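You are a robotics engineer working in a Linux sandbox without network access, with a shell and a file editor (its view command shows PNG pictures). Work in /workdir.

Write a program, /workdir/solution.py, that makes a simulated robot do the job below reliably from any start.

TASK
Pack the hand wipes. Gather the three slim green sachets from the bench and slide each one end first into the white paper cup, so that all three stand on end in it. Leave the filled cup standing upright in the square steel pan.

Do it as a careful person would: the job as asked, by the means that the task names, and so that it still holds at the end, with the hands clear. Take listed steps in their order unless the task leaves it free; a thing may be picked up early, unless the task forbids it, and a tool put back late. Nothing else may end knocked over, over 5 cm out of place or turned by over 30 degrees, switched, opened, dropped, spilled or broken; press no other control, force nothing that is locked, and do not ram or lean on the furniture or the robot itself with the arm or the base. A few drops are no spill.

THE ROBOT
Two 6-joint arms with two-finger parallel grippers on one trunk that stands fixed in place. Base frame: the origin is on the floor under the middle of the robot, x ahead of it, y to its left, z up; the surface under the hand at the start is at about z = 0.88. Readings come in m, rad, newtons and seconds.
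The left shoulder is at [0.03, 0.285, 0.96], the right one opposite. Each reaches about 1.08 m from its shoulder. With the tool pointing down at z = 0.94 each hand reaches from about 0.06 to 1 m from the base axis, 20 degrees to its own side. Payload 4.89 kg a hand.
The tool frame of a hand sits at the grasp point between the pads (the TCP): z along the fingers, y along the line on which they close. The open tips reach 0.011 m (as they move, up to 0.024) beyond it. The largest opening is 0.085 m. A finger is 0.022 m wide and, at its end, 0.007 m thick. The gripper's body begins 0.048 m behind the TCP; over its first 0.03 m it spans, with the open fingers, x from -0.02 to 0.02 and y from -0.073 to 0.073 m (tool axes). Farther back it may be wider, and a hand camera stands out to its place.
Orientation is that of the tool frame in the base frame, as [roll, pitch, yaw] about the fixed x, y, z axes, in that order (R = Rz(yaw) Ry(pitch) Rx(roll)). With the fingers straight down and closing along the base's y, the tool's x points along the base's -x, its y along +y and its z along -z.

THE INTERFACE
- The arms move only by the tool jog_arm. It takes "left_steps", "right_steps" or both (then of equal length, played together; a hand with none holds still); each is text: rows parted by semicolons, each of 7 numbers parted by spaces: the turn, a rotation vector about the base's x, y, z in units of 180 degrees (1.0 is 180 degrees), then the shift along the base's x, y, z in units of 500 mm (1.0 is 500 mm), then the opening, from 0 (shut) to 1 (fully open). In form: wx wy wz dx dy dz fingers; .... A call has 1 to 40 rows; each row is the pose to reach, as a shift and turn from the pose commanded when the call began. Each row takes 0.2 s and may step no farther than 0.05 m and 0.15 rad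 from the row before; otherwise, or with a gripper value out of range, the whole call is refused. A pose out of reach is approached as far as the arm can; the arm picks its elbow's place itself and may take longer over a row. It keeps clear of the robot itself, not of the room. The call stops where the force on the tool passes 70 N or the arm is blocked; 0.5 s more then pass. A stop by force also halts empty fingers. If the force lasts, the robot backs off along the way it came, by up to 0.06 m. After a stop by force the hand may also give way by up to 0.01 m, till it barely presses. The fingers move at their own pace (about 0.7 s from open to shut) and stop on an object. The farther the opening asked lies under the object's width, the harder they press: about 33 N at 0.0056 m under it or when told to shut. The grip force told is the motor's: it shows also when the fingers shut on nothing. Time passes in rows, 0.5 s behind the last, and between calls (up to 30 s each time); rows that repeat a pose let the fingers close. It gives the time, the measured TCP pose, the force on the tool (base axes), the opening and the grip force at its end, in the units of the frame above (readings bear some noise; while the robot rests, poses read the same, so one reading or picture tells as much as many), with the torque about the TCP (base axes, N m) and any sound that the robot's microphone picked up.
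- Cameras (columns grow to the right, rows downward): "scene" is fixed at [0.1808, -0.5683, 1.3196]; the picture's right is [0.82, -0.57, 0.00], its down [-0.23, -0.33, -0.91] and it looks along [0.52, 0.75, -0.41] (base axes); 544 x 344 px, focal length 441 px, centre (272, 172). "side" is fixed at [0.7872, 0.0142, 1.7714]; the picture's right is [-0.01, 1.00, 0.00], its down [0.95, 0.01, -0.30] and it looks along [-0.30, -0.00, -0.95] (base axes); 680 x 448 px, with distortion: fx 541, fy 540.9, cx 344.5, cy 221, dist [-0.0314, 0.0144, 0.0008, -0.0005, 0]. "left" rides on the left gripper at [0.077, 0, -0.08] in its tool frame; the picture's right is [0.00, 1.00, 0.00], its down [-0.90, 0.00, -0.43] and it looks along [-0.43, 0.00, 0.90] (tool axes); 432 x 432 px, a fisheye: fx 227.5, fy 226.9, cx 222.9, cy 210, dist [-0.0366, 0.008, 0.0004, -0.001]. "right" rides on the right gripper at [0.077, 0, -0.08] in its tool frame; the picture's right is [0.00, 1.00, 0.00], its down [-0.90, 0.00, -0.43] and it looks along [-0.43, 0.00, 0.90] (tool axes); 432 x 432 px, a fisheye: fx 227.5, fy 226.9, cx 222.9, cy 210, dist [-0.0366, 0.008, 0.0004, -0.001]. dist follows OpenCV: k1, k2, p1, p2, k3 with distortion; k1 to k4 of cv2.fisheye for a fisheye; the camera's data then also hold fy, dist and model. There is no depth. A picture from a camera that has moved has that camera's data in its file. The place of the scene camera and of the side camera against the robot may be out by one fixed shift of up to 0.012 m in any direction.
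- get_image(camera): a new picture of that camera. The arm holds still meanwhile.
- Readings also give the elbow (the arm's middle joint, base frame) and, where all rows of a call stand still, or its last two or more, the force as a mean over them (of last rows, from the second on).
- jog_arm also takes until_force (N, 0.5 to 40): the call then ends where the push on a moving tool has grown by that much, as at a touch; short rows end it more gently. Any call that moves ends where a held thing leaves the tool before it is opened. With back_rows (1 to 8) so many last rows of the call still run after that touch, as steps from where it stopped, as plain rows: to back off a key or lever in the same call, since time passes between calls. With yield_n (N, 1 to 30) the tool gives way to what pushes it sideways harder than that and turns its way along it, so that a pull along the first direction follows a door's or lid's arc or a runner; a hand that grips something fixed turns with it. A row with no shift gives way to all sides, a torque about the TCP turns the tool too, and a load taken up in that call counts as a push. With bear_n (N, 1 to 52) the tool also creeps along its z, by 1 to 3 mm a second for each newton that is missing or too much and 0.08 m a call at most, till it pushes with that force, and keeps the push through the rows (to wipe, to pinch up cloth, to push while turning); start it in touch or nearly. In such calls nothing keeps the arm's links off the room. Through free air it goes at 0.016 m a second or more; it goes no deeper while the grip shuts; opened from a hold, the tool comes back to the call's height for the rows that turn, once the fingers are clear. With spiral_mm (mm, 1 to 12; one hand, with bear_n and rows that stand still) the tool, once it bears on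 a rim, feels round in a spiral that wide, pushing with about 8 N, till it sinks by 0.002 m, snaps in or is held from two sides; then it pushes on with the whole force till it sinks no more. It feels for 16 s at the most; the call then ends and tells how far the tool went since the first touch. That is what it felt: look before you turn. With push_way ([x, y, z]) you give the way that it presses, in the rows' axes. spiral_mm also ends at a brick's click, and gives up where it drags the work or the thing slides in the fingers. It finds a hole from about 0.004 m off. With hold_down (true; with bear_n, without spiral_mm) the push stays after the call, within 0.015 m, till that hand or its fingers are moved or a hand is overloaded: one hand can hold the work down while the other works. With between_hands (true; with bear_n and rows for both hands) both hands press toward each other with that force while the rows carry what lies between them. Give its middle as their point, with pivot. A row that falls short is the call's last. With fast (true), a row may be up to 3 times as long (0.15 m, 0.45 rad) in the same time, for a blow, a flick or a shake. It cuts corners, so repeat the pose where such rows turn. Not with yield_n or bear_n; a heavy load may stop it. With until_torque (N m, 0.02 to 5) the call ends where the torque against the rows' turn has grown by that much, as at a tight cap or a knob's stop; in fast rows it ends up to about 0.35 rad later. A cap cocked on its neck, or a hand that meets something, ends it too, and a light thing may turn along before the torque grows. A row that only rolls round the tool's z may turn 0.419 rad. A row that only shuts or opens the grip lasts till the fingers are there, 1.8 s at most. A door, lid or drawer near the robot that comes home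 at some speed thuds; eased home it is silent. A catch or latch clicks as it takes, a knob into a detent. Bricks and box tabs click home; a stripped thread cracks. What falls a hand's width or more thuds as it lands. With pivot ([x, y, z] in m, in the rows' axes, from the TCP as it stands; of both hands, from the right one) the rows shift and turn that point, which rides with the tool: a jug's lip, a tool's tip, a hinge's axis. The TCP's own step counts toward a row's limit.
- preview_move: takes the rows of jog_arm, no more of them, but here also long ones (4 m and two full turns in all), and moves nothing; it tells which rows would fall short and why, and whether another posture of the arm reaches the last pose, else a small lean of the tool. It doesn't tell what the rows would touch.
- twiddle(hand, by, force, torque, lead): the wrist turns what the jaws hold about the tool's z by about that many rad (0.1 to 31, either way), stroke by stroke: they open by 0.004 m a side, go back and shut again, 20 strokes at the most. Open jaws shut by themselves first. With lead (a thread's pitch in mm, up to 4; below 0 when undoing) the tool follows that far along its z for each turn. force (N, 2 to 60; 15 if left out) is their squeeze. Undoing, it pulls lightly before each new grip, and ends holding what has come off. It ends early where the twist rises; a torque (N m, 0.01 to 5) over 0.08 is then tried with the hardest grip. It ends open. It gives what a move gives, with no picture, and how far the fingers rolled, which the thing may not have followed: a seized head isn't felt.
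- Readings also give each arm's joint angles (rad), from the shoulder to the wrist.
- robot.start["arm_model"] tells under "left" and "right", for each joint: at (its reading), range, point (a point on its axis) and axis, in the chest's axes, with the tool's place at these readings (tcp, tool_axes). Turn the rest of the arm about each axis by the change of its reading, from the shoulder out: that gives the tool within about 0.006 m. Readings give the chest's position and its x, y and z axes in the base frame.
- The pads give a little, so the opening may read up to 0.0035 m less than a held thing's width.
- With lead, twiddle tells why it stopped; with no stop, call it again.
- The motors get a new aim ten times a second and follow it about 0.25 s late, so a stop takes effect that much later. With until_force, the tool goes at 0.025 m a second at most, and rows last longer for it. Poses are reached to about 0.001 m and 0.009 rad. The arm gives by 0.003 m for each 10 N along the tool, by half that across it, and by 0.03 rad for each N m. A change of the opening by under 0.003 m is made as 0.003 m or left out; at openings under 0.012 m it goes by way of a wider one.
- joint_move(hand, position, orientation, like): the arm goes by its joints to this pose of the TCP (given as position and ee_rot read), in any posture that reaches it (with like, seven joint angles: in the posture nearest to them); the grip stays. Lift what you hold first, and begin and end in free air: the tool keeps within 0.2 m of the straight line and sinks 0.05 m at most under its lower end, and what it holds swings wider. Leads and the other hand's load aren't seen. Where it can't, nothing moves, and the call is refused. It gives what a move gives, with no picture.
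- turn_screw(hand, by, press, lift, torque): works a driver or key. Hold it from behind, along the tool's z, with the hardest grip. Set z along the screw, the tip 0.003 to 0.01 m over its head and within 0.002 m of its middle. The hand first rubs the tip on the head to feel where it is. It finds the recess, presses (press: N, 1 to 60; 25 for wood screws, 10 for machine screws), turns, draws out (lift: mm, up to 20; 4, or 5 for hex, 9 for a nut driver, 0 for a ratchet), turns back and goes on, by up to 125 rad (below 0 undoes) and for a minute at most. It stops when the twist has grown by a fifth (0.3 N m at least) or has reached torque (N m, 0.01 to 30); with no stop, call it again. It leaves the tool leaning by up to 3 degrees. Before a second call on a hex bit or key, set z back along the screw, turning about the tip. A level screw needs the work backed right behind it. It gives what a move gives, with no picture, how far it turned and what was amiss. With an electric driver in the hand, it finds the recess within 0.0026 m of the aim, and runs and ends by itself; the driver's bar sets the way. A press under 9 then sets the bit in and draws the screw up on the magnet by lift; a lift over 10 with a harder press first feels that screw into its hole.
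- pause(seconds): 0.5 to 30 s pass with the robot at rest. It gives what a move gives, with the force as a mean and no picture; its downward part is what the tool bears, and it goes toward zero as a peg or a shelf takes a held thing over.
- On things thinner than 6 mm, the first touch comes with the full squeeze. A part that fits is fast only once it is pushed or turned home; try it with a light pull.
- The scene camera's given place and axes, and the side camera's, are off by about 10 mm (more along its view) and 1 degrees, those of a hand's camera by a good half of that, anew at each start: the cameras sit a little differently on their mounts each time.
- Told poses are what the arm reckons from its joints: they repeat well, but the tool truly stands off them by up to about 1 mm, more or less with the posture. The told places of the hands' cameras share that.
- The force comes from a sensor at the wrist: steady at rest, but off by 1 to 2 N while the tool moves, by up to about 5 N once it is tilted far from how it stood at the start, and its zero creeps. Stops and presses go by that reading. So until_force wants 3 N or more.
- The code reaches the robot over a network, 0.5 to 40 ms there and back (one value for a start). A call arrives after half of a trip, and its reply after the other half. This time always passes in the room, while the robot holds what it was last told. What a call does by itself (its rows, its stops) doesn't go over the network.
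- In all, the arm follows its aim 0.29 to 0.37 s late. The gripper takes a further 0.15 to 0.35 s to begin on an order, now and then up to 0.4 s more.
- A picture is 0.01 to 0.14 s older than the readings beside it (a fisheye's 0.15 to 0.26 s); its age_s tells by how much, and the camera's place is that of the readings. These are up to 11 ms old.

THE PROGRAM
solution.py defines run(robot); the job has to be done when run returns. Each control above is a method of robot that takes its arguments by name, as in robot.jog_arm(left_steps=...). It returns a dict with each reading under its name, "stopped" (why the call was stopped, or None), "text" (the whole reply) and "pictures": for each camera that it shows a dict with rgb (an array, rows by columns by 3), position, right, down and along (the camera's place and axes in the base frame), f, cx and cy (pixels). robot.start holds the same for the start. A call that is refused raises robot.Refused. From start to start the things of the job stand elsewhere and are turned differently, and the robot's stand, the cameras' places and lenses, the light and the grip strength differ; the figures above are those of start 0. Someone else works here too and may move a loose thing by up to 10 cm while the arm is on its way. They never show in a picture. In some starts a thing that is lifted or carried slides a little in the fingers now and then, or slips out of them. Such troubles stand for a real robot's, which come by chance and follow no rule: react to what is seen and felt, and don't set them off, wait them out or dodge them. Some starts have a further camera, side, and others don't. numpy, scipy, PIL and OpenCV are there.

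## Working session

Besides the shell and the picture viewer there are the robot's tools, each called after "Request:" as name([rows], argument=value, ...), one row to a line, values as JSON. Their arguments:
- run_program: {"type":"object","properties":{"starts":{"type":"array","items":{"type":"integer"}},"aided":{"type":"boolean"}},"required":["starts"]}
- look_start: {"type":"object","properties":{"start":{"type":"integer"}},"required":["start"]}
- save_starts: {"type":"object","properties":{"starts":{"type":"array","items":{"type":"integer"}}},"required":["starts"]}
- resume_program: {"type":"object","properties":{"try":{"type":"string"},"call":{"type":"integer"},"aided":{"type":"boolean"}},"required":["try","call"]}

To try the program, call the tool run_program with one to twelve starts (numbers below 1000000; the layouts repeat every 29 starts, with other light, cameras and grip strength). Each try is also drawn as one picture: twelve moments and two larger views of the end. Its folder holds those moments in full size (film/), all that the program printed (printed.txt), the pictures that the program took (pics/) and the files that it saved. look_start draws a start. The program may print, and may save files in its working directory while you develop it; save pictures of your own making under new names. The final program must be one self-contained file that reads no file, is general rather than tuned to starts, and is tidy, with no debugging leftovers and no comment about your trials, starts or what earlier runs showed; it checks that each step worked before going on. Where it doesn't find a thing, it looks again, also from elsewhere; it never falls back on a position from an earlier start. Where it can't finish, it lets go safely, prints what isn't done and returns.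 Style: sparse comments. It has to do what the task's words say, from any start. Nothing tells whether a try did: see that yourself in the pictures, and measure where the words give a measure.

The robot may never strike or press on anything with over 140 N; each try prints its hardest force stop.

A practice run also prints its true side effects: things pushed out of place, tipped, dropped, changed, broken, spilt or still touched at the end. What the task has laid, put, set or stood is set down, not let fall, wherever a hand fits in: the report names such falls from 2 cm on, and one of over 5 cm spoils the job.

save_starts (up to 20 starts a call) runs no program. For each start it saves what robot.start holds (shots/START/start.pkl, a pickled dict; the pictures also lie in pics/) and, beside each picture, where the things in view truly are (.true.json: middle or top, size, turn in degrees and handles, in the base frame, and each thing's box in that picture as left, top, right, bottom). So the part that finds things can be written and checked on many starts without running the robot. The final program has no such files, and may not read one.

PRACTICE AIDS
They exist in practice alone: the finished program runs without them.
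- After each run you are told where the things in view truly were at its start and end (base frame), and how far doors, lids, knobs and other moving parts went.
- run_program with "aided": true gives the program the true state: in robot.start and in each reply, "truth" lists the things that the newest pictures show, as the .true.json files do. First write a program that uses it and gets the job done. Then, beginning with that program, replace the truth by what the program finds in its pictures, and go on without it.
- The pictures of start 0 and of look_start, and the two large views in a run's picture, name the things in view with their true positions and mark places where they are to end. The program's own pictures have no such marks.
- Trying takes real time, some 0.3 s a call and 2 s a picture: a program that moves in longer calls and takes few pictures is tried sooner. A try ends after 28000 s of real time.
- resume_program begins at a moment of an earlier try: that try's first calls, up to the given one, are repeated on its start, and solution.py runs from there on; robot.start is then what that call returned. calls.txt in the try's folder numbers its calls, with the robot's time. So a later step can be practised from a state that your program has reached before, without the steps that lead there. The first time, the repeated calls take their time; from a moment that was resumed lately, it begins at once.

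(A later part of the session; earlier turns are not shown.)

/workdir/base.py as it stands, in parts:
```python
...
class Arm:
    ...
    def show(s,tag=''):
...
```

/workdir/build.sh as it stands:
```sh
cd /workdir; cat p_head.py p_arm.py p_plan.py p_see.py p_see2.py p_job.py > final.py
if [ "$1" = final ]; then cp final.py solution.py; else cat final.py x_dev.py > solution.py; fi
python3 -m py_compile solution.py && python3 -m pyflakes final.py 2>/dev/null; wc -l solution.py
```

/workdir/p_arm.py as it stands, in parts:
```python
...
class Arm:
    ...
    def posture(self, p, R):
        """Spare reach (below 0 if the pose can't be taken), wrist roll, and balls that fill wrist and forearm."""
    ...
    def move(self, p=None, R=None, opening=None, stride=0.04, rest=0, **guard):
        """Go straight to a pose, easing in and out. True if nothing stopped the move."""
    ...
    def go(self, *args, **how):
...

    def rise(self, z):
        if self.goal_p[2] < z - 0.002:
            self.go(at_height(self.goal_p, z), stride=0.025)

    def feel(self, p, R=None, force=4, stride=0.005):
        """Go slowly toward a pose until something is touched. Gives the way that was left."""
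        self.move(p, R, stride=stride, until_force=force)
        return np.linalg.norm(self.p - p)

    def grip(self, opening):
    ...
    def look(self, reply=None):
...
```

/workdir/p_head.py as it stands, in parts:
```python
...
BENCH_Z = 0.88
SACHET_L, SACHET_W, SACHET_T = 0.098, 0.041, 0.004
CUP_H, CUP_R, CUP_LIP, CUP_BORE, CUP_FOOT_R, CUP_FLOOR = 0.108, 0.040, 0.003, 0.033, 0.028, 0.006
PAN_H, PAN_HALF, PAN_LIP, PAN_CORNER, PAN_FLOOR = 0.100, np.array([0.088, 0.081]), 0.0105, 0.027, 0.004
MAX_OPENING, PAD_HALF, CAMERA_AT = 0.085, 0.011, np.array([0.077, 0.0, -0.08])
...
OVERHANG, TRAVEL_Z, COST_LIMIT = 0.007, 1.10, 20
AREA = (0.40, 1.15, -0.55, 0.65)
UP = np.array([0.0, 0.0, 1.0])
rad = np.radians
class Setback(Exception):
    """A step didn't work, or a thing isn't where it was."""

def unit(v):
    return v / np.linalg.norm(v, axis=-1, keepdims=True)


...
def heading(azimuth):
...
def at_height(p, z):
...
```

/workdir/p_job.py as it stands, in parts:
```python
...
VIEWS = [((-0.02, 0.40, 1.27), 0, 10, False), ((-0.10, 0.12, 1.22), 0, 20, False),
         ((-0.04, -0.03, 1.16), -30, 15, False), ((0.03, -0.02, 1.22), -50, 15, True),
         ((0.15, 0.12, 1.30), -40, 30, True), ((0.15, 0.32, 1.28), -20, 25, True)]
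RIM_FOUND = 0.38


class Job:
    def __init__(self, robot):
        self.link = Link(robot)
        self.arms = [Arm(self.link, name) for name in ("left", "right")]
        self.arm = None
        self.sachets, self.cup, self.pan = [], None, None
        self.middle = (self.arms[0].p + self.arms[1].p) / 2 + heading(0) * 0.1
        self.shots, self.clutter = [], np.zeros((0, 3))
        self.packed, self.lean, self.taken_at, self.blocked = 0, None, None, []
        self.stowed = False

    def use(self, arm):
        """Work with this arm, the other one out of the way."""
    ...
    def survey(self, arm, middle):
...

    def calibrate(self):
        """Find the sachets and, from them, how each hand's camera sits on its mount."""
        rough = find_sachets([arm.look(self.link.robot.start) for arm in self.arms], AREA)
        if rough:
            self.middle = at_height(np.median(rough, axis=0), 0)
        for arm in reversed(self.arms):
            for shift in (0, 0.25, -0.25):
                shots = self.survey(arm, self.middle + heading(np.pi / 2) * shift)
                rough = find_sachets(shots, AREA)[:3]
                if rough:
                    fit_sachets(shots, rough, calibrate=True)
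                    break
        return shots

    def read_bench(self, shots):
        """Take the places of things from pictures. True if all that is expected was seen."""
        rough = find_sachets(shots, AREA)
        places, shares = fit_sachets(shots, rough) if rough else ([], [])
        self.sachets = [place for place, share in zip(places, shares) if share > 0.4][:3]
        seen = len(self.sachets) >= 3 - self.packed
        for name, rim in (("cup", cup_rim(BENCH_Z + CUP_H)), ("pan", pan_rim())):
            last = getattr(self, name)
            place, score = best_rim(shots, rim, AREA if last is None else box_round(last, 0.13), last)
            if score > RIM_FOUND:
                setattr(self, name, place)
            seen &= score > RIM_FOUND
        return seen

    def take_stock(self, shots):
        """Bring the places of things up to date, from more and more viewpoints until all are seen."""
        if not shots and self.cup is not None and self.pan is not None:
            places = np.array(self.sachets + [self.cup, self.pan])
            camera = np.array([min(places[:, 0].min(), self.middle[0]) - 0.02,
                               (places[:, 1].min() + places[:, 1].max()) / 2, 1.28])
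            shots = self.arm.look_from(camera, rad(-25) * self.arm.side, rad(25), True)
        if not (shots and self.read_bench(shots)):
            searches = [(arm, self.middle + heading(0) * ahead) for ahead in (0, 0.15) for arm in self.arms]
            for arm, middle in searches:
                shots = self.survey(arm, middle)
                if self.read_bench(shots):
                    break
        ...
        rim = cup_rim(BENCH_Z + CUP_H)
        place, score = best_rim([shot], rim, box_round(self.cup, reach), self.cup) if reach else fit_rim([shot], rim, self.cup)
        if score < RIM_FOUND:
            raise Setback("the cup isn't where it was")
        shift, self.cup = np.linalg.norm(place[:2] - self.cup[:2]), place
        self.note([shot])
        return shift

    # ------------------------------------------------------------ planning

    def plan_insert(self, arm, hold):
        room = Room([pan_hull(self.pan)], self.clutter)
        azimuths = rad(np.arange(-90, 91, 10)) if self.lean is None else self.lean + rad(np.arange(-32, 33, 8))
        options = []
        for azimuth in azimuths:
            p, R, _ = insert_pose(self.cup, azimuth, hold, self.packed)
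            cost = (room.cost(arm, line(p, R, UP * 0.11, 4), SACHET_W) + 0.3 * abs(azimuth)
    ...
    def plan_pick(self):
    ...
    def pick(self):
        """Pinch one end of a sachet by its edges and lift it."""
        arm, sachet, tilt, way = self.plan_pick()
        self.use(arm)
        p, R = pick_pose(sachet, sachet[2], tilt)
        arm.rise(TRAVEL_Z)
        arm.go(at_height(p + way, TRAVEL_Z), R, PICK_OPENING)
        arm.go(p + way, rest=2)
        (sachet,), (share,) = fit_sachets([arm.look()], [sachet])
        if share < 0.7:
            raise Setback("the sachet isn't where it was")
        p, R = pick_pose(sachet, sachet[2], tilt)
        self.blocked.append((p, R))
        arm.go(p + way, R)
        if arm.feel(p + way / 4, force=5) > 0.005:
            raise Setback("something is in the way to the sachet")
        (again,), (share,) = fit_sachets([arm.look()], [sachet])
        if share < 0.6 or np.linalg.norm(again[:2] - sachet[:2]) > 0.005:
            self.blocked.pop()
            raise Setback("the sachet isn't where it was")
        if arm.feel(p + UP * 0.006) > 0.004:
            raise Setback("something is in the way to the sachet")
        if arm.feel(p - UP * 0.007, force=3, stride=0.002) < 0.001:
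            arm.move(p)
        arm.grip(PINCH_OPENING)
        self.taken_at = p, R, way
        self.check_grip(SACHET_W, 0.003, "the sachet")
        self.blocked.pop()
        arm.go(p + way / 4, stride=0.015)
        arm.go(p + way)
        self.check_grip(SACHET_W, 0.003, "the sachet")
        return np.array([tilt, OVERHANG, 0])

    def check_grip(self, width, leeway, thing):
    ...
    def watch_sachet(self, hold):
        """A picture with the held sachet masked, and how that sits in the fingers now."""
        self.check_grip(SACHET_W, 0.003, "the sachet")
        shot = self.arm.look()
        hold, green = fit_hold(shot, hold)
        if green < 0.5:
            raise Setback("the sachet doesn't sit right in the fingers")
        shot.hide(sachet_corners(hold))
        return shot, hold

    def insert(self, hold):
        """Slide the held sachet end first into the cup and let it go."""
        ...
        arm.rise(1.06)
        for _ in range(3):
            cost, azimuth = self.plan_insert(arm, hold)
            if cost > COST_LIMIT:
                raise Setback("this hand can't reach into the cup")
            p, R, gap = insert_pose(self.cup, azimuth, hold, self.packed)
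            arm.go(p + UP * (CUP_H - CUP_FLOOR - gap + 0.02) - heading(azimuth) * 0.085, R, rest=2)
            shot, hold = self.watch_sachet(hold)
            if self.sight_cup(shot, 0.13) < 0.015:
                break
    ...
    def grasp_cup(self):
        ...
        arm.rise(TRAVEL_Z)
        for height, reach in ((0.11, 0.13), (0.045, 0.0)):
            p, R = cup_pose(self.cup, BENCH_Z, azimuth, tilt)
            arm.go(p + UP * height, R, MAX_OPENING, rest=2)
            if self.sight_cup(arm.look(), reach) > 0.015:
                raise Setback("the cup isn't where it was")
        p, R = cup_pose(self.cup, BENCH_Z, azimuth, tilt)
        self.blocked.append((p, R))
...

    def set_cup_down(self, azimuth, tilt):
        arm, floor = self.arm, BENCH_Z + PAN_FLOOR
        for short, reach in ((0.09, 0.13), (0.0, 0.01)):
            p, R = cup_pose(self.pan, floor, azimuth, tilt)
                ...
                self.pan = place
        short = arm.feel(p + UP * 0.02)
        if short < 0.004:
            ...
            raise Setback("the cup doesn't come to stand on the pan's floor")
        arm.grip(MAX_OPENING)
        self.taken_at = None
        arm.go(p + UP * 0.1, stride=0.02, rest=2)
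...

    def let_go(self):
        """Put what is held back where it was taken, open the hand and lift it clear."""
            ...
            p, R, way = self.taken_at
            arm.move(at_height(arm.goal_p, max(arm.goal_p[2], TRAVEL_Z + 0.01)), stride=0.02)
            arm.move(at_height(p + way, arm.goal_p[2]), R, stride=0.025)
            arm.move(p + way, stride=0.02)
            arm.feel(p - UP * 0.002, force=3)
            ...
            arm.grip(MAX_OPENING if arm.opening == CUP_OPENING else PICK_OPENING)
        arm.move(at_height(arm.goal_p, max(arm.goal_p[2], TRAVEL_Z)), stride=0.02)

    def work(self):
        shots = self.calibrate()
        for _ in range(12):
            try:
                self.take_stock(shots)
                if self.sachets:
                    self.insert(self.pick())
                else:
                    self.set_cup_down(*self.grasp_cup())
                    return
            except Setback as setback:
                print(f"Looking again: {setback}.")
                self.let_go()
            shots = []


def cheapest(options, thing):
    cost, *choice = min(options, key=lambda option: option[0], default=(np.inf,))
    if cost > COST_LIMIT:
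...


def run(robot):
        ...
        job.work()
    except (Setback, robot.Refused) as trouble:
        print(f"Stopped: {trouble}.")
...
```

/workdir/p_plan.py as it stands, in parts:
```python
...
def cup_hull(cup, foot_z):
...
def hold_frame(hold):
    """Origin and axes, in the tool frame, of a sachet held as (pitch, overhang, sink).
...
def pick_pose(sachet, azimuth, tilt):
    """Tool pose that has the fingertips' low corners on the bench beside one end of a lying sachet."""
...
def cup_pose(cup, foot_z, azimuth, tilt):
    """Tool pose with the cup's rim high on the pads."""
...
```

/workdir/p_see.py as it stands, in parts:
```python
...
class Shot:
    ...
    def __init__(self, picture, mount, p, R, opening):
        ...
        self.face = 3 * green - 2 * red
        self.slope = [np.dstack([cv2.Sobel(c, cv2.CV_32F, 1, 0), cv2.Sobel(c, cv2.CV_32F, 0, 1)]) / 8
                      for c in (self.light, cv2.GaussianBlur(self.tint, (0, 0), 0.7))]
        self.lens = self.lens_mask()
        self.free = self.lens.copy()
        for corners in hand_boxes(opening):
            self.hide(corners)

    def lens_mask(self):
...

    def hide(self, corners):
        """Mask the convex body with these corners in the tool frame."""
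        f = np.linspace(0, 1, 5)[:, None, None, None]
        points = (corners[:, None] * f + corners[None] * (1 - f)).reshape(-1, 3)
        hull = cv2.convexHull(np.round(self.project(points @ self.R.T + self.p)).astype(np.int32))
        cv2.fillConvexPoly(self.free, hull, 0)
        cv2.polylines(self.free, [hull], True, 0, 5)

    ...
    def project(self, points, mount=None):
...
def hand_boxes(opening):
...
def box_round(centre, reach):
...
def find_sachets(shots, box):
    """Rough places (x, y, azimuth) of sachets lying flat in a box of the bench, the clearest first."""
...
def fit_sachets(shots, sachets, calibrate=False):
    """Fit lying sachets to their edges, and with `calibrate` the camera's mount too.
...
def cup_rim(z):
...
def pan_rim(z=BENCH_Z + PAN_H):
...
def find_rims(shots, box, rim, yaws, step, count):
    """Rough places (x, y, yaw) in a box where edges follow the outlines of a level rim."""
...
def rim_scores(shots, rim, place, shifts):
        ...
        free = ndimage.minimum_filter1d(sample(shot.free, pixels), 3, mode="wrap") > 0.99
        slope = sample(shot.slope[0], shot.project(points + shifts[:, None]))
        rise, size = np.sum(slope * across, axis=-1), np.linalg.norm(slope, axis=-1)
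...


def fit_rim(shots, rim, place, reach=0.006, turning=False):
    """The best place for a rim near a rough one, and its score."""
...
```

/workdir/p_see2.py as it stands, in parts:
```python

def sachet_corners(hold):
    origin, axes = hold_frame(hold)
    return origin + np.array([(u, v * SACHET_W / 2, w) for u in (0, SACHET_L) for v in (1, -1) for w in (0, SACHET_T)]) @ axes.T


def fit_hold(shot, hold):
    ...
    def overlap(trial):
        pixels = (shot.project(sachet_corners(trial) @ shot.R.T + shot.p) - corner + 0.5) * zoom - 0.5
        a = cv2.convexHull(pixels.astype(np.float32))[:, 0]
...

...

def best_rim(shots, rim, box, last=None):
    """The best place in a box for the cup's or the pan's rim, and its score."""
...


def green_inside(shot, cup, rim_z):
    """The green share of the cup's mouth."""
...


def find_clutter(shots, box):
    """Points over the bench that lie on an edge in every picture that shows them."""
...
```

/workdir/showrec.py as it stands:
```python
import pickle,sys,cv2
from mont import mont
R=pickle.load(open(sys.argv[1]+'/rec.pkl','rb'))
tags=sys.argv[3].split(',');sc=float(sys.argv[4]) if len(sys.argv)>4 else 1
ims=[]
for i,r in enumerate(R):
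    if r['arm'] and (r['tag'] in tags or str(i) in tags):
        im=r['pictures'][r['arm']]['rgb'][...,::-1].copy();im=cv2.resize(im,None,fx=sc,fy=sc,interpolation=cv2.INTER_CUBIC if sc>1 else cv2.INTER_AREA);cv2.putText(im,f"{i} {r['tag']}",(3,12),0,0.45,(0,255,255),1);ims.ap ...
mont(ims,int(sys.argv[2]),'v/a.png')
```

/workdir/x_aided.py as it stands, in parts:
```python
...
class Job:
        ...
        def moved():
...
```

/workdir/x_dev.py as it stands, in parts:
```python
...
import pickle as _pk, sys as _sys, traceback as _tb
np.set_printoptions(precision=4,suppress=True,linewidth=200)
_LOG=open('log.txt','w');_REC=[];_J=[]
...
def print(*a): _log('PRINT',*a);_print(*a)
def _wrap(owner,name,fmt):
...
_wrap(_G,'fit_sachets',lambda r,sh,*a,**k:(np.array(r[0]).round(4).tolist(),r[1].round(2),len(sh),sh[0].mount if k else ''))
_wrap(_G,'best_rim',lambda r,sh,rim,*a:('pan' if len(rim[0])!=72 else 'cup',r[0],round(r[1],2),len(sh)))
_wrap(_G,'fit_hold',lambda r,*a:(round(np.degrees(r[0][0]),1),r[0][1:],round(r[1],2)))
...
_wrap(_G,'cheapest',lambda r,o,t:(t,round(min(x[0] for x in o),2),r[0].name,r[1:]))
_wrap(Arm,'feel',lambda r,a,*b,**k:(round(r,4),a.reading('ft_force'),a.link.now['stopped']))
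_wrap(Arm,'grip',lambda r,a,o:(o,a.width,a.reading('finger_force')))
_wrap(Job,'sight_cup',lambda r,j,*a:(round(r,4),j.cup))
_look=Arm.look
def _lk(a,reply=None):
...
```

```bash
cd /workdir && python3 - <<'EOF'
s=open('p_see.py').read()
old=s[s.index("    def hide(self, corners):"):s.index("        cv2.fillConvexPoly")]
s=s.replace(old,'''    def hide(self, corners):
        """Mask the convex body with these corners."""
        f = np.linspace(0, 1, 5)[:, None, None, None]
        points = (corners[:, None] * f + corners[None] * (1 - f)).reshape(-1, 3)
        hull = cv2.convexHull(np.round(self.project(points)).astype(np.int32))
''')
s=s.replace('''        self.lens = self.lens_mask()
        self.free = self.lens.copy()
        for corners in hand_boxes(opening):
            self.hide(corners)
''','''        self.free = self.lens_mask()
        for corners in hand_boxes(opening):
            self.hide(corners @ R.T + p)
''')
s=s.replace('''        self.slope = [np.dstack([cv2.Sobel(c, cv2.CV_32F, 1, 0), cv2.Sobel(c, cv2.CV_32F, 0, 1)]) / 8
                      for c in (self.light, cv2.GaussianBlur(self.tint, (0, 0), 0.7))]
''','''        self.slope = np.dstack([cv2.Sobel(self.light, cv2.CV_32F, 1, 0), cv2.Sobel(self.light, cv2.CV_32F, 0, 1)]) / 8
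''').replace('shot.slope[0]','shot.slope')
open('p_see.py','w').write(s)

s=open('p_see2.py').read().replace('shot.slope[0]','shot.slope')
s=s.replace('''def sachet_corners(hold):
    origin, axes = hold_frame(hold)
    return origin + np.array([(u, v * SACHET_W / 2, w) for u in (0, SACHET_L) for v in (1, -1) for w in (0, SACHET_T)]) @ axes.T
''','''def held_corners(shot, hold):
    origin, axes = hold_frame(hold)
    corners = np.array(list(product((0, SACHET_L), (-SACHET_W / 2, SACHET_W / 2), (0, SACHET_T))))
    return (origin + corners @ axes.T) @ shot.R.T + shot.p
''').replace("sachet_corners(trial) @ shot.R.T + shot.p","held_corners(shot, trial)")
old=s[s.index("def best_rim"):s.index("def green_inside")]
s=s.replace(old,'''def find_cup(shots, box):
    rim = cup_rim(BENCH_Z + CUP_H)
    return max((fit_rim(shots, rim, rough) for rough in find_rims(shots, box, rim, [0.0], 0.002, 4)), key=lambda f: f[1])


def find_pan(shots, box):
    places = find_rims(shots, box, pan_rim(), rad(np.arange(0, 180, 6)), 0.003, 3)
    return max((fit_rim(shots, pan_rim(), rough, turning=True) for rough in places), key=lambda f: f[1])


''')
open('p_see2.py','w').write(s)

s=open('p_job.py').read()
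s=s.replace("((0.03, -0.02, 1.22), -50, 15, True)","((-0.05, -0.02, 1.20), -50, 15, True)")
s=s.replace("RIM_FOUND = 0.38\n","RIM_FOUND, RIM_SURE = 0.35, 0.5\n")
old=s[s.index("    def calibrate(self):"):s.index("    # ------------------------------------------------------------ planning")]
s=s.replace(old,'''    def calibrate(self):
        """Find the sachets and, from them, how each hand's camera sits on its mount."""
        rough = find_sachets([arm.look(self.link.robot.start) for arm in self.arms], AREA)
        if rough:
            self.middle = at_height(np.median(rough, axis=0), 0)
        for arm in reversed(self.arms):
            for shift in (0, 0.15, -0.15, 0.3, -0.3):
                shots = self.survey(arm, self.middle + heading(np.pi / 2) * shift)
                arm.mount[:] = 0
                for _ in range(2):
                    rough = find_sachets(shots, AREA)[:3]
                    shares = fit_sachets(shots, rough, calibrate=True)[1] if rough else [0]
                if np.median(shares) > 0.55:
                    break
        return shots

    def read_bench(self, shots):
        """Take the places of things from pictures. True if all that is expected was seen."""
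        cup, cup_score = find_cup(shots, AREA if self.cup is None else box_round(self.cup, 0.13))
        pan, pan_score = find_pan(shots, AREA if self.pan is None else box_round(self.pan, 0.13))
        if min(cup_score, pan_score) < RIM_FOUND:
            return False
        self.cup, self.pan = cup, pan
        for shot in shots:
            shot.hide(cup_hull(cup, BENCH_Z)[::9])
        rough = find_sachets(shots, AREA)
        places, shares = fit_sachets(shots, rough) if rough else ([], [])
        self.sachets = [place for place, share in zip(places, shares) if share > 0.4][:3]
        self.note(shots)
        return len(self.sachets) >= 3 - self.packed - self.lost

    def take_stock(self, shots):
        """Bring the places of things up to date, from more and more viewpoints until all are seen."""
        self.sachets = None
        if shots and self.read_bench(shots):
            return
        for ahead, arm in product((0, 0.15), self.arms):
            if self.read_bench(self.survey(arm, self.middle + heading(0) * ahead)):
                return
        if self.sachets is None:
            raise Stuck("the cup or the pan can't be seen")
        self.lost = 3 - self.packed - len(self.sachets)

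    def note(self, shots):
        """Keep the left hand's pictures, and the clutter round the cup that they show."""
        if self.arm is self.arms[0]:
            self.shots += shots
            points = find_clutter(self.shots, box_round(self.cup, 0.16))
            self.clutter = points[(np.linalg.norm(points[:, :2] - self.cup[:2], axis=1) > CUP_R + 0.008)
                                  & (np.linalg.norm(points[:, :2] - self.pan[:2], axis=1) > PAN_HALF.max() + 0.02)]

    def sight_cup(self, shot, search=False):
        """Check the cup's place in a picture. Gives how far it has moved."""
        place, score = fit_rim([shot], cup_rim(BENCH_Z + CUP_H), self.cup)
        if search and score < RIM_SURE:
            place, score = max((place, score), find_cup([shot], box_round(self.cup, 0.13)), key=lambda f: f[1])
        if score < RIM_FOUND:
            raise Setback("the cup isn't where it was")
        shift, self.cup = np.linalg.norm(place[:2] - self.cup[:2]), place
        self.note([shot])
        return shift

''')
s=s.replace("self.packed, self.lean, self.taken_at, self.blocked = 0, None, None, []","self.packed, self.lost, self.lean, self.taken_at, self.blocked = 0, 0, None, None, []")
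s=s.replace("shot.hide(sachet_corners(hold))","shot.hide(held_corners(shot, hold))")
s=s.replace("self.sight_cup(shot, 0.13)","self.sight_cup(shot, search=True)")
s=s.replace('''        for height, reach in ((0.11, 0.13), (0.045, 0.0)):''','''        for height in (0.11, 0.045):''').replace('''            if self.sight_cup(arm.look(), reach) > 0.015:
                raise Setback("the cup isn't where it was")
''','''            self.sight_cup(arm.look())
''')
s=s.replace('''        self.check_grip(SACHET_W, 0.003, "the sachet")
        return np.array([tilt, OVERHANG, 0])''','''        self.check_grip(SACHET_W, 0.003, "the sachet")
        self.sachets = [other for other in self.sachets if np.linalg.norm(other[:2] - planned[:2]) > 1e-6]
        return np.array([tilt, OVERHANG, 0])''')
s=s.replace('''        arm, sachet, tilt, way = self.plan_pick()
        self.use(arm)
        p, R = pick_pose(sachet, sachet[2], tilt)''','''        arm, planned, tilt, way = self.plan_pick()
        self.use(arm)
        p, R = pick_pose(planned, planned[2], tilt)''').replace("(sachet,), (share,) = fit_sachets([arm.look()], [sachet])\n        if share < 0.7:","(sachet,), (share,) = fit_sachets([arm.look()], [planned])\n        if share < 0.7 or np.linalg.norm(sachet[:2] - planned[:2]) > 0.012:")
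old=s[s.index("        for short, reach in ((0.09"):s.index("        short = arm.feel(p + UP * 0.02)")]
s=s.replace(old,'''        for short in (0.09, 0.0):
            p, R = cup_pose(self.pan, floor, azimuth, tilt)
            if arm.posture(p, R)[0] < 0:
                raise Setback("this hand can't reach the pan")
            arm.go(p + UP * 0.121 - heading(azimuth) * short, R, stride=0.025, rest=2)
            self.check_grip(0.074, 0.005, "the cup")
            shot = arm.look()
            shot.hide(cup_hull(self.pan - heading(azimuth) * short, floor + 0.121)[::9])
            place, score = fit_rim([shot], pan_rim(), self.pan, turning=True)
            if short:
                place, score = max((place, score + 0.05), find_pan([shot], box_round(self.pan, 0.13)), key=lambda f: f[1])
                self.pan = place
            if score < RIM_FOUND:
                raise Setback("the pan isn't where it was")
''')
old=s[s.index("    def work(self):"):s.index("def cheapest")]
s=s.replace(old,'''    def work(self):
        shots = self.calibrate()
        for _ in range(10):
            try:
                self.take_stock(shots)
                if not self.sachets:
                    self.set_cup_down(*self.grasp_cup())
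                    return
                while self.sachets:
                    self.insert(self.pick())
            except Setback as setback:
                print(f"Looking again: {setback}.")
                self.let_go()
            shots = []
        raise Stuck("too many setbacks")


''')
s=s.replace("except (Setback, robot.Refused) as trouble","except (Setback, Stuck, robot.Refused) as trouble")
open('p_job.py','w').write(s)
s=open('p_head.py').read()
s=s.replace('''def unit(v)''','''class Stuck(Exception):
    """The job can't be carried on."""


def unit(v)''')
open('p_head.py','w').write(s)
s=open('x_dev.py').read()
import re
s=s.replace("_wrap(_G,'best_rim',lambda r,sh,rim,*a:('pan' if len(rim[0])!=72 else 'cup',r[0],round(r[1],2),len(sh)))","_wrap(_G,'fit_rim',lambda r,sh,rim,*a,**k:('pan' if len(rim[0])!=72 else 'cup',r[0],round(float(r[1]),2),len(sh)))")
s=s.replace("_wrap(Job,'sight_cup',lambda r,j,*a:(round(r,4),j.cup))\n","")
s=s.replace("np.set_printoptions(precision=4,","np.set_printoptions(legacy='1.25',precision=4,")
s=s.replace("a.link.now['stopped']))","(a.link.now['stopped'] or '')[:70]))")
open('x_dev.py','w').write(s)
EOF
sh build.sh
```

```text
1068 solution.py
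```

Request:
run_program(starts=[100,118,119,108])

```text
start 100: the program ran to its end; ended at 264 s after 128 calls; force stops 0; side effects: none; picture: runs/008_start100/film.png
truly, at the start (base frame, m): wipe sachet middle [0.631, -0.12, 0.882], turned -90.0 degrees; wipes cup top [0.797, 0.156, 0.886], turned -80.0 degrees; wipe sachet middle [0.631, 0.06, 0.882], turned -90.0 degrees; wipe sachet middle [0.631, -0.03, 0.882], turned -90.0 degrees; paper cup middle [0.797, 0.156, 0.934], turned -80.0 degrees; steel pan top [0.722, 0.41, 0.884], turned 73.0 degrees; steel food pan middle [0.722, 0.41, 0.93], turned 73.0 degrees; top utensil cabinet drawer middle [0.788, 0.315, 0.749], slid to 0.0 (shut 0.0, open 0.475)
truly, at the end (base frame, m): wipe sachet middle [0.734, 0.409, 0.939], turned 96.0 degrees; wipes cup top [0.723, 0.41, 0.89], turned -81.0 degrees; wipe sachet middle [0.738, 0.409, 0.939], turned 96.0 degrees; wipe sachet middle [0.73, 0.408, 0.939], turned 96.0 degrees; paper cup middle [0.723, 0.41, 0.938], turned -81.0 degrees; steel pan top [0.722, 0.41, 0.884], turned 73.0 degrees; steel food pan middle [0.722, 0.41, 0.93], turned 73.0 degrees; dish brush middle [0.665, -0.57, 0.9], turned -90.0 degrees; top utensil cabinet drawer middle [0.788, 0.315, 0.749], slid to 0.0 (shut 0.0, open 0.475)
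truly, parts that move: top utensil cabinet drawer slides from 0 (shut) to 475 (open) mm: 0 at the start, 0 to 0 on the way, 0 at the end; supplies cabinet drawer slides from 0 (shut) to 475 (open) mm: 0 at the start, 0 to 0 on the way, 0 at the end; second utensil cabinet drawer slides from 0 (shut) to 475 (open) mm: 0 at the start, 0 to 0 on the way, 0 at the end

start 118: the program ran to its end; ended at 557 s after 263 calls; force stops 0; side effects: none; picture: runs/008_start118/film.png
truly, at the start (base frame, m): wipe sachet middle [0.681, -0.17, 0.882], turned -90.0 degrees; wipes cup top [0.99, 0.072, 0.886], turned -79.0 degrees; wipe sachet middle [0.681, 0.01, 0.882], turned -90.0 degrees; wipe sachet middle [0.681, -0.08, 0.882], turned -90.0 degrees; paper cup middle [0.99, 0.072, 0.934], turned -79.0 degrees; steel pan top [0.734, 0.295, 0.884], turned 24.0 degrees; steel food pan middle [0.734, 0.295, 0.93], turned 24.0 degrees
truly, at the end (base frame, m): wipe sachet middle [1.0, 0.064, 0.935], turned 85.0 degrees; wipes cup top [0.994, 0.069, 0.886], turned -78.0 degrees; wipe sachet middle [1.009, 0.066, 0.935], turned 85.0 degrees; wipe sachet middle [1.004, 0.065, 0.935], turned 85.0 degrees; paper cup middle [0.994, 0.069, 0.934], turned -78.0 degrees; steel pan top [0.734, 0.295, 0.884], turned 24.0 degrees; steel mixing bowl middle [1.18, -0.04, 0.942], turned -90.0 degrees; fork middle [1.042, -0.138, 0.883], turned -88.0 degrees; fork middle [1.05, -0.172, 0.883], turned -93.0 degrees; dish rack middle [1.15, 0.34, 0.943], turned -90.0 degrees; steel food pan middle [0.734, 0.295, 0.93], turned 24.0 degrees; spray bottle trigger middle [1.292, -0.242, 1.105], turned to -0.0 degrees (shut 0.0, open 20.0); top utensil cabinet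 drawer middle [0.838, 0.265, 0.749], slid to 0.0 (shut 0.0, open 0.475); spray bottle middle [1.26, -0.26, 1.015], turned -150.0 degrees
truly, parts that move: supplies cabinet drawer slides from 0 (shut) to 475 (open) mm: 0 at the start, 0 to 0 on the way, 0 at the end; top utensil cabinet drawer slides from 0 (shut) to 475 (open) mm: 0 at the start, 0 to 0 on the way, 0 at the end; second utensil cabinet drawer slides from 0 (shut) to 475 (open) mm: 0 at the start, 0 to 0 on the way, 0 at the end; spray bottle trigger turns from 0 (shut) to 20 (open) degrees: -0 at the start, -0 to -0 on the way, -0 at the end
Looking again: the pan isn't where it was.
Looking again: the left arm was stopped: it fell short.
Looking again: the pan isn't where it was.
Looking again: the left arm was stopped: it fell short.
Looking again: the pan isn't where it was.
Looking again: the left arm was stopped: it fell short.
Looking again: the pan isn't where it was.
Looking again: the left arm was stopped: it fell short.
Looking again: the pan isn't where it was.
Stopped: too many setbacks.
Not done: the filled cup wasn't seen standing in the pan.

start 119: the program ran to its end; ended at 254 s after 126 calls; force stops 0; side effects: none; picture: runs/008_start119/film.png
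truly, at the start (base frame, m): wipe sachet middle [0.631, -0.12, 0.882], turned -90.0 degrees; wipes cup top [0.836, 0.27, 0.886], turned -171.0 degrees; wipe sachet middle [0.631, 0.06, 0.882], turned -90.0 degrees; wipe sachet middle [0.631, -0.03, 0.882], turned -90.0 degrees; paper cup middle [0.836, 0.27, 0.934], turned -171.0 degrees; steel pan top [0.776, 0.429, 0.884], turned -103.0 degrees; steel food pan middle [0.776, 0.429, 0.93], turned -103.0 degrees
truly, at the end (base frame, m): wipe sachet middle [0.789, 0.429, 0.939], turned 107.0 degrees; wipes cup top [0.778, 0.426, 0.89], turned -178.0 degrees; wipe sachet middle [0.784, 0.428, 0.938], turned 107.0 degrees; wipe sachet middle [0.793, 0.43, 0.939], turned 107.0 degrees; paper cup middle [0.778, 0.426, 0.938], turned -178.0 degrees; steel pan top [0.776, 0.429, 0.884], turned -103.0 degrees; steel food pan middle [0.776, 0.429, 0.93], turned -103.0 degrees; side plate middle [0.915, 0.719, 0.909], turned -39.0 degrees; side plate middle [0.915, 0.72, 0.902], turned -56.0 degrees; side plate middle [0.915, 0.719, 0.896], turned -73.0 degrees; dish brush middle [0.665, -0.57, 0.9], turned -90.0 degrees; side plate middle [0.915, 0.72, 0.89], turned -90.0 degrees; top utensil cabinet drawer middle [0.788, 0.315, 0.749], slid to 0.0 (shut 0.0, open 0.475)
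truly, parts that move: supplies cabinet drawer slides from 0 (shut) to 475 (open) mm: 0 at the start, 0 to 0 on the way, 0 at the end; top utensil cabinet drawer slides from 0 (shut) to 475 (open) mm: 0 at the start, 0 to 0 on the way, 0 at the end; second utensil cabinet drawer slides from 0 (shut) to 475 (open) mm: 0 at the start, 0 to 0 on the way, 0 at the end

start 108: the program ran to its end; ended at 261 s after 128 calls; force stops 0; side effects: none; picture: runs/008_start108/film.png
truly, at the start (base frame, m): wipe sachet middle [0.631, -0.17, 0.882], turned -90.0 degrees; wipes cup top [0.839, 0.115, 0.886], turned -9.0 degrees; wipe sachet middle [0.631, 0.01, 0.882], turned -90.0 degrees; wipe sachet middle [0.631, -0.08, 0.882], turned -90.0 degrees; paper cup middle [0.839, 0.115, 0.934], turned -9.0 degrees; steel pan top [0.623, 0.163, 0.884], turned 32.0 degrees; steel food pan middle [0.623, 0.163, 0.93], turned 32.0 degrees; top utensil cabinet drawer middle [0.788, 0.265, 0.749], slid to 0.0 (shut 0.0, open 0.475)
truly, at the end (base frame, m): wipe sachet middle [0.634, 0.164, 0.938], turned 99.0 degrees; wipes cup top [0.623, 0.165, 0.89], turned -11.0 degrees; wipe sachet middle [0.629, 0.169, 0.938], turned 99.0 degrees; wipe sachet middle [0.637, 0.168, 0.938], turned 99.0 degrees; paper cup middle [0.623, 0.165, 0.938], turned -11.0 degrees; steel pan top [0.623, 0.163, 0.884], turned 32.0 degrees; steel food pan middle [0.623, 0.163, 0.93], turned 32.0 degrees; dish brush middle [0.665, -0.62, 0.9], turned -90.0 degrees
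truly, parts that move: top utensil cabinet drawer slides from 0 (shut) to 475 (open) mm: 0 at the start, 0 to 0 on the way, 0 at the end; supplies cabinet drawer slides from 0 (shut) to 475 (open) mm: 0 at the start, 0 to 0 on the way, 0 at the end; second utensil cabinet drawer slides from 0 (shut) to 475 (open) mm: 0 at the start, 0 to 0 on the way, 0 at the end
```

```bash
cd /workdir && awk '/the cup/{f=1} f' runs/008_start118/log.txt | head -48 | cut -c1-200; grep -n "cheapest\|feel" runs/008_start118/log.txt | head -20 | cut -c1-170; python3 showrec.py runs/008_start118 4 grasp_cup,set_cup_down 0.8
```

```text
 213.0 cheapest ('the cup', 5.03, 'left', [0.17453292519943295, 0.3490658503988659, 0.8726646259971648])
 226.7 look 35 grasp_cup left
 226.7 fit_rim ('cup', array([0.991 , 0.0714, 0.    ]), 0.72, 1)
 228.7 look 36 grasp_cup left
 228.7 fit_rim ('cup', array([0.991 , 0.0712, 0.    ]), 0.76, 1)
 232.1 feel (0.001, [1.8, -3.7, -3.7], '')
 234.1 grip (0.068, 0.0732, 15.8)
 241.2 look 37 set_cup_down left
 241.2 fit_rim ('pan', array([0.7352, 0.2942, 0.4069]), 0.64, 1)
 241.2 fit_rim ('pan', array([0.7352, 0.2942, 0.4069]), 0.64, 1)
 241.2 fit_rim ('pan', array([0.6594, 0.2628, 1.2506]), 0.27, 1)
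 241.2 fit_rim ('pan', array([0.7338, 0.3136, 1.9897]), 0.44, 1)
 243.9 look 38 set_cup_down left
 243.9 fit_rim ('pan', array([0.7302, 0.2934, 0.4609]), 0.19, 1)
 243.9 PRINT Looking again: the pan isn't where it was.
 255.7 feel (0.0023, [1.6, -3.6, -2.5], 'stopped in row 26 (left hand): the force on the tool changed by as muc')
 257.5 grip (0.085, 0.0848, 0.1)
 261.8 PRINT Looking again: the left arm was stopped: it fell short.
 270.2 look 39 survey left
 273.3 look 40 survey left
 276.0 look 41 survey left
 282.1 look 42 survey left
 284.9 look 43 survey left
 287.4 look 44 survey left
 287.4 fit_rim ('cup', array([0.992, 0.07 , 0.   ]), 0.53, 6)
 287.4 fit_rim ('cup', array([1.0404, 0.162 , 0.    ]), 0.25, 6)
 287.4 fit_rim ('cup', array([1.0404, 0.1972, 0.    ]), 0.18, 6)
 287.4 fit_rim ('cup', array([1.1194, 0.1804, 0.    ]), 0.16, 6)
 287.4 fit_rim ('pan', array([0.7344, 0.2944, 0.4189]), 0.7, 6)
 287.4 fit_rim ('pan', array([0.7138, 0.2858, 0.4069]), 0.36, 6)
 287.4 fit_rim ('pan', array([0.751 , 0.3016, 0.4189]), 0.4, 6)
 287.4 cheapest ('the cup', 2.19, 'left', [0.17453292519943295, 0.3490658503988659, 0.8726646259971648])
 300.8 look 45 grasp_cup left
 300.8 fit_rim ('cup', array([0.9916, 0.0706, 0.    ]), 0.72, 1)
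 302.9 look 46 grasp_cup left
 302.9 fit_rim ('cup', array([0.9916, 0.0704, 0.    ]), 0.73, 1)
 306.3 feel (0.001, [1.6, -3.3, -3.1], '')
 308.1 grip (0.068, 0.0732, 16.4)
 315.2 look 47 set_cup_down left
 315.2 fit_rim ('pan', array([0.7348, 0.2944, 0.4069]), 0.64, 1)
 315.2 fit_rim ('pan', array([0.7348, 0.2944, 0.4069]), 0.64, 1)
 315.2 fit_rim ('pan', array([0.655 , 0.2672, 1.1459]), 0.32, 1)
 315.2 fit_rim ('pan', array([0.7128, 0.285 , 0.4129]), 0.4, 1)
 317.9 look 48 set_cup_down left
 317.9 fit_rim ('pan', array([0.7314, 0.294 , 0.4489]), 0.2, 1)
 317.9 PRINT Looking again: the pan isn't where it was.
 329.5 feel (0.0036, [1.7, -3.3, -3.0], 'stopped in row 26 (left hand): the force on the tool changed by as muc')
 331.3 grip (0.085, 0.0848, 0.1)
27:  51.0 cheapest ('a sachet', 0.1, 'left', [array([0.682 , 0.0087, 0.0013]), 0.6981317007977318, array([0.  , 0.  , 0.11])])
30:  66.9 feel (0.0003, [0.7, -2.0, -2.6], '')
33:  68.6 feel (0.0007, [0.4, -2.4, -2.7], '')
34:  70.3 feel (0.0062, [0.8, -1.8, -1.9], 'stopped in row 6 (left hand): the force on the tool changed by as much')
41:  91.7 feel (0.0043, [0.7, -2.7, -2.1], 'stopped in row 22 (left hand): the force on the tool changed by as muc')
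46:  96.6 cheapest ('a sachet', 0.38, 'left', [array([ 0.682 , -0.0813,  0.0001]), 0.6981317007977318, array([0.  , 0.  , 0.11])])
49: 111.5 feel (0.0003, [1.1, -2.3, -2.8], '')
52: 113.2 feel (0.0003, [0.8, -1.6, -2.5], '')
53: 114.8 feel (0.0063, [0.5, -2.1, -1.7], 'stopped in row 6 (left hand): the force on the tool changed by as much')
60: 136.9 feel (0.0031, [0.7, -2.5, -2.0], 'stopped in row 22 (left hand): the force on the tool changed by as muc')
65: 142.0 cheapest ('a sachet', 1.36, 'left', [array([ 0.682 , -0.1717,  0.0022]), 0.5934119456780721, array([0.  , 0.  , 0.11])])
68: 157.1 feel (0.0007, [0.6, -1.8, -1.8], '')
71: 158.8 feel (0.0007, [0.8, -1.8, -2.0], '')
72: 160.4 feel (0.0064, [0.2, -2.0, -1.4], 'stopped in row 6 (left hand): the force on the tool changed by as much')
79: 182.1 feel (0.0022, [1.4, -2.9, -2.1], 'stopped in row 21 (left hand): the force on the tool changed by as muc')
97: 213.0 cheapest ('the cup', 5.03, 'left', [0.17453292519943295, 0.3490658503988659, 0.8726646259971648])
102: 232.1 feel (0.001, [1.8, -3.7, -3.7], '')
112: 255.7 feel (0.0023, [1.6, -3.6, -2.5], 'stopped in row 26 (left hand): the force on the tool changed by as muc')
128: 287.4 cheapest ('the cup', 2.19, 'left', [0.17453292519943295, 0.3490658503988659, 0.8726646259971648])
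133: 306.3 feel (0.001, [1.6, -3.3, -3.1], '')
```

```bash
cd /workdir && python3 showrec.py runs/008_start118 4 35,36,37,38 0.9; grep -n "fit_rim" runs/008_start1{00,19,08}/log.txt | grep -v ", 6)" | tail -60 | awk -F'[ ,]+' '{printf "%s %s | ", $4,$(NF-1)}'; echo;  sed -n '/^2[56]/p' runs/008_start118/calls.txt | head -3 | cut -c1-200; head -3 runs/008_start118/calls.txt | cut -c1-200
```

```text
('cup' 0.7 | ('cup' 0.67 | ('cup' 0.69 | ('cup' 0.76 | ('cup' 0.61 | ('cup' 0.69 | ('cup' 0.76 | ('cup' 0.61 | ('cup' 0.71 | ('cup' 0.69 | ('cup' 0.7 | ('pan' 0.55 | ('pan' 0.55 | ('pan' 0.34 | ('pan' 0.37 | ('pan' 0.55 | ('cup' 0.83 | ('cup' 0.68 | ('cup' 0.53 | ('cup' 0.67 | ('cup' 0.75 | ('cup' 0.54 | ('cup' 0.69 | ('cup' 0.76 | ('cup' 0.69 | ('cup' 0.69 | ('cup' 0.69 | ('cup' 0.67 | ('pan' 0.6 | ('pan' 0.6 | ('pan' 0.31 | ('pan' 0.29 | ('pan' 0.58 | ('cup' 0.81 | ('cup' 0.67 | ('cup' 0.63 | ('cup' 0.71 | ('cup' 0.76 | ('cup' 0.71 | ('cup' 0.69 | ('cup' 0.75 | ('cup' 0.66 | ('cup' 0.7 | ('cup' 0.74 | ('cup' 0.72 | ('pan' 0.61 | ('pan' 0.61 | ('pan' 0.42 | ('pan' 0.37 | ('pan' 0.66 | ('cup' 0.83 | 
25 51.0 s jog_arm
26 51.0 s get_image
250 529.1 s jog_arm
1 3.1 s jog_arm
2 6.5 s jog_arm
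3 6.5 s get_image
```

View /workdir/v/a.png

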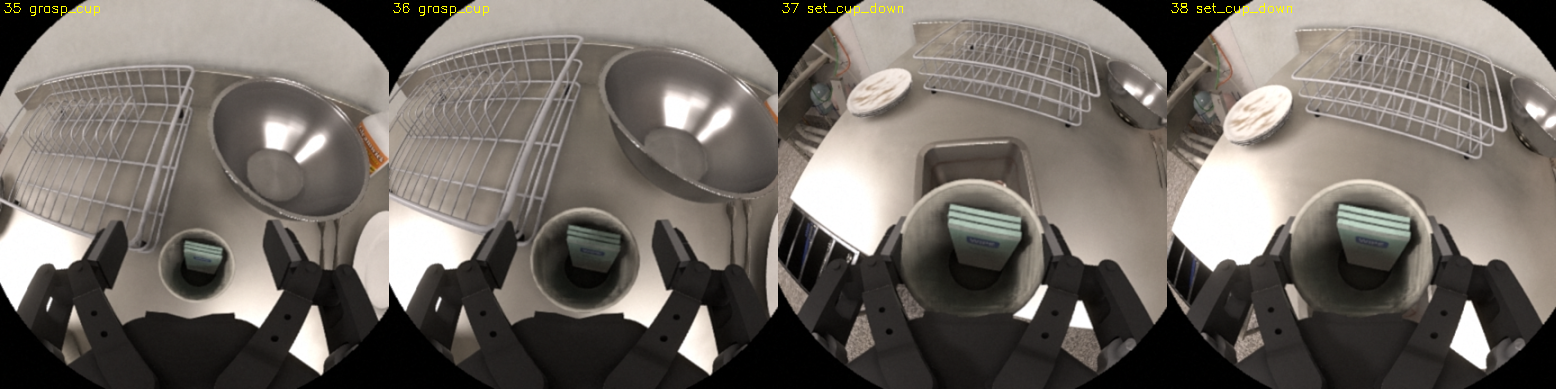

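```bash
cd /workdir && python3 - <<'EOF'
s=open('p_arm.py').read()
old=s[s.index("    def rise(self, z):"):s.index("    def feel(")]
s=s.replace(old,'''    def rise(self, z):
        """Lift the tool to a height, drawing it back where it would leave the arm's reach."""
        if self.goal_p[2] < z - 0.002:
            inward = unit(at_height(self.base - self.goal_p, 0))
            targets = [at_height(self.goal_p, z) + inward * back for back in np.arange(0, 0.15, 0.01)]
            self.move(next((p for p in targets if self.posture(p, self.goal_R)[0] > 0), targets[0]), stride=0.025)

''')
open('p_arm.py','w').write(s)
s=open('p_job.py').read()
old=s[s.index("    def set_cup_down("):s.index("        arm.grip(MAX_OPENING)\n        self.taken_at = None")]
s=s.replace(old,'''    def look_past_cup(self, p):
        """A picture with the held cup masked; `p` is where the tool is, less the cup's place."""
        self.check_grip(0.074, 0.005, "the cup")
        shot = self.arm.look()
        foot = shot.p - p
        shot.hide(cup_hull(foot, foot[2])[::9])
        return shot

    def set_cup_down(self, azimuth, tilt):
        """Carry the held cup over the pan, lower it onto the floor and let it go."""
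        arm, floor = self.arm, BENCH_Z + PAN_FLOOR
        grasp, R = cup_pose((0, 0), 0, azimuth, tilt)
        for short in (0.1, 0.16):
            arm.go(at_height(self.pan, floor + 0.121) + grasp - heading(azimuth) * short, R, stride=0.025, rest=2)
            shot = self.look_past_cup(grasp)
            place, score = find_pan([shot], box_round(self.pan, 0.13))
            if score > RIM_SURE:
                break
        else:
            raise Setback("the pan isn't where it was")
        self.pan, p = place, at_height(place, floor) + grasp
        if min(arm.posture(q, R)[0] for q in (p, p + UP * 0.121)) < 0:
            raise Setback("this hand can't reach the pan")
        arm.go(p + UP * 0.121, stride=0.025)
        if arm.feel(p + UP * 0.02, force=3) < 0.004:
            arm.feel(p - UP * 0.01, force=3, stride=0.003)
        if not -0.008 < arm.p[2] - p[2] < 0.025:
            raise Setback("the cup doesn't come to stand on the pan's floor")
        if fit_rim([self.look_past_cup(grasp)], pan_rim(), self.pan, turning=True)[1] < 0.3:
            raise Setback("the pan isn't round the cup")
''')
s=s.replace('''            arm.move(at_height(arm.goal_p, max(arm.goal_p[2], TRAVEL_Z + 0.01)), stride=0.02)
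            arm.move(at_height(p + way, arm.goal_p[2]), R, stride=0.025)
''','''            arm.rise(TRAVEL_Z + 0.01)
            arm.move(at_height(p + way, TRAVEL_Z + 0.01), R, stride=0.025)
''').replace("        arm.move(at_height(arm.goal_p, max(arm.goal_p[2], TRAVEL_Z)), stride=0.02)\n","        arm.rise(TRAVEL_Z)\n")
open('p_job.py','w').write(s)
EOF
sh build.sh; cat > summ.py <<'EOF'
import sys,glob,re
for d in sorted(glob.glob('runs/%s_*'%sys.argv[1]),key=lambda d:int(d.split('start')[1])):
    L=open(d+'/log.txt').read().split('\n');n=int(d.split('start')[1])
    sc=lambda l:float(l.split('), ')[-1].split(',')[0])
    def rims(kind,multi): return [(float(l.split()[0]),sc(l)) for l in L if "fit_rim ('%s'"%kind in l and l.endswith(', 1)')!=multi]
    def tops(x):
        t0=x[0][0];y=sorted([s for t,s in x if t==t0],reverse=True);return '%.2f/%.2f'%(y[0],y[1])
    def best(x):
        b={}
        for t,s in x: b[t]=max(b.get(t,0),s)
        return list(b.values())
    cal=[re.search(r'array\(\[([^\]]*)\]\)',l).group(1).replace(' ','') for l in L if 'fit_sachets' in l and not l.endswith("'')")]
    one=[float(re.search(r'array\(\[([^\]]*)\]\)',l).group(1)) for l in L if 'fit_sachets' in l and l.endswith("1, '')")]
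    cost=[(l.split(', ')[1],l.split(', ')[2][1]) for l in L if 'cheapest' in l]
    pit=[l.split('(')[1].split(',')[0][:2] for l in L if 'fit_hold' in l]
    try: print(n,n%29,'cal',cal[-1],'cup',tops(rims('cup',True)),'pan',tops(rims('pan',True)),'1v sach %.2f cup %.2f'%(min(one),min(best(rims('cup',False)))),'pan',best(rims('pan',False)),'pitch',*pit,'cost',*[a+b for a,b in cost],'green',*[l.split()[-1][:4] for l in L if 'green_inside' in l])
    except Exception as e: print(n,'?',e)
EOF
```

```text
1078 solution.py
```

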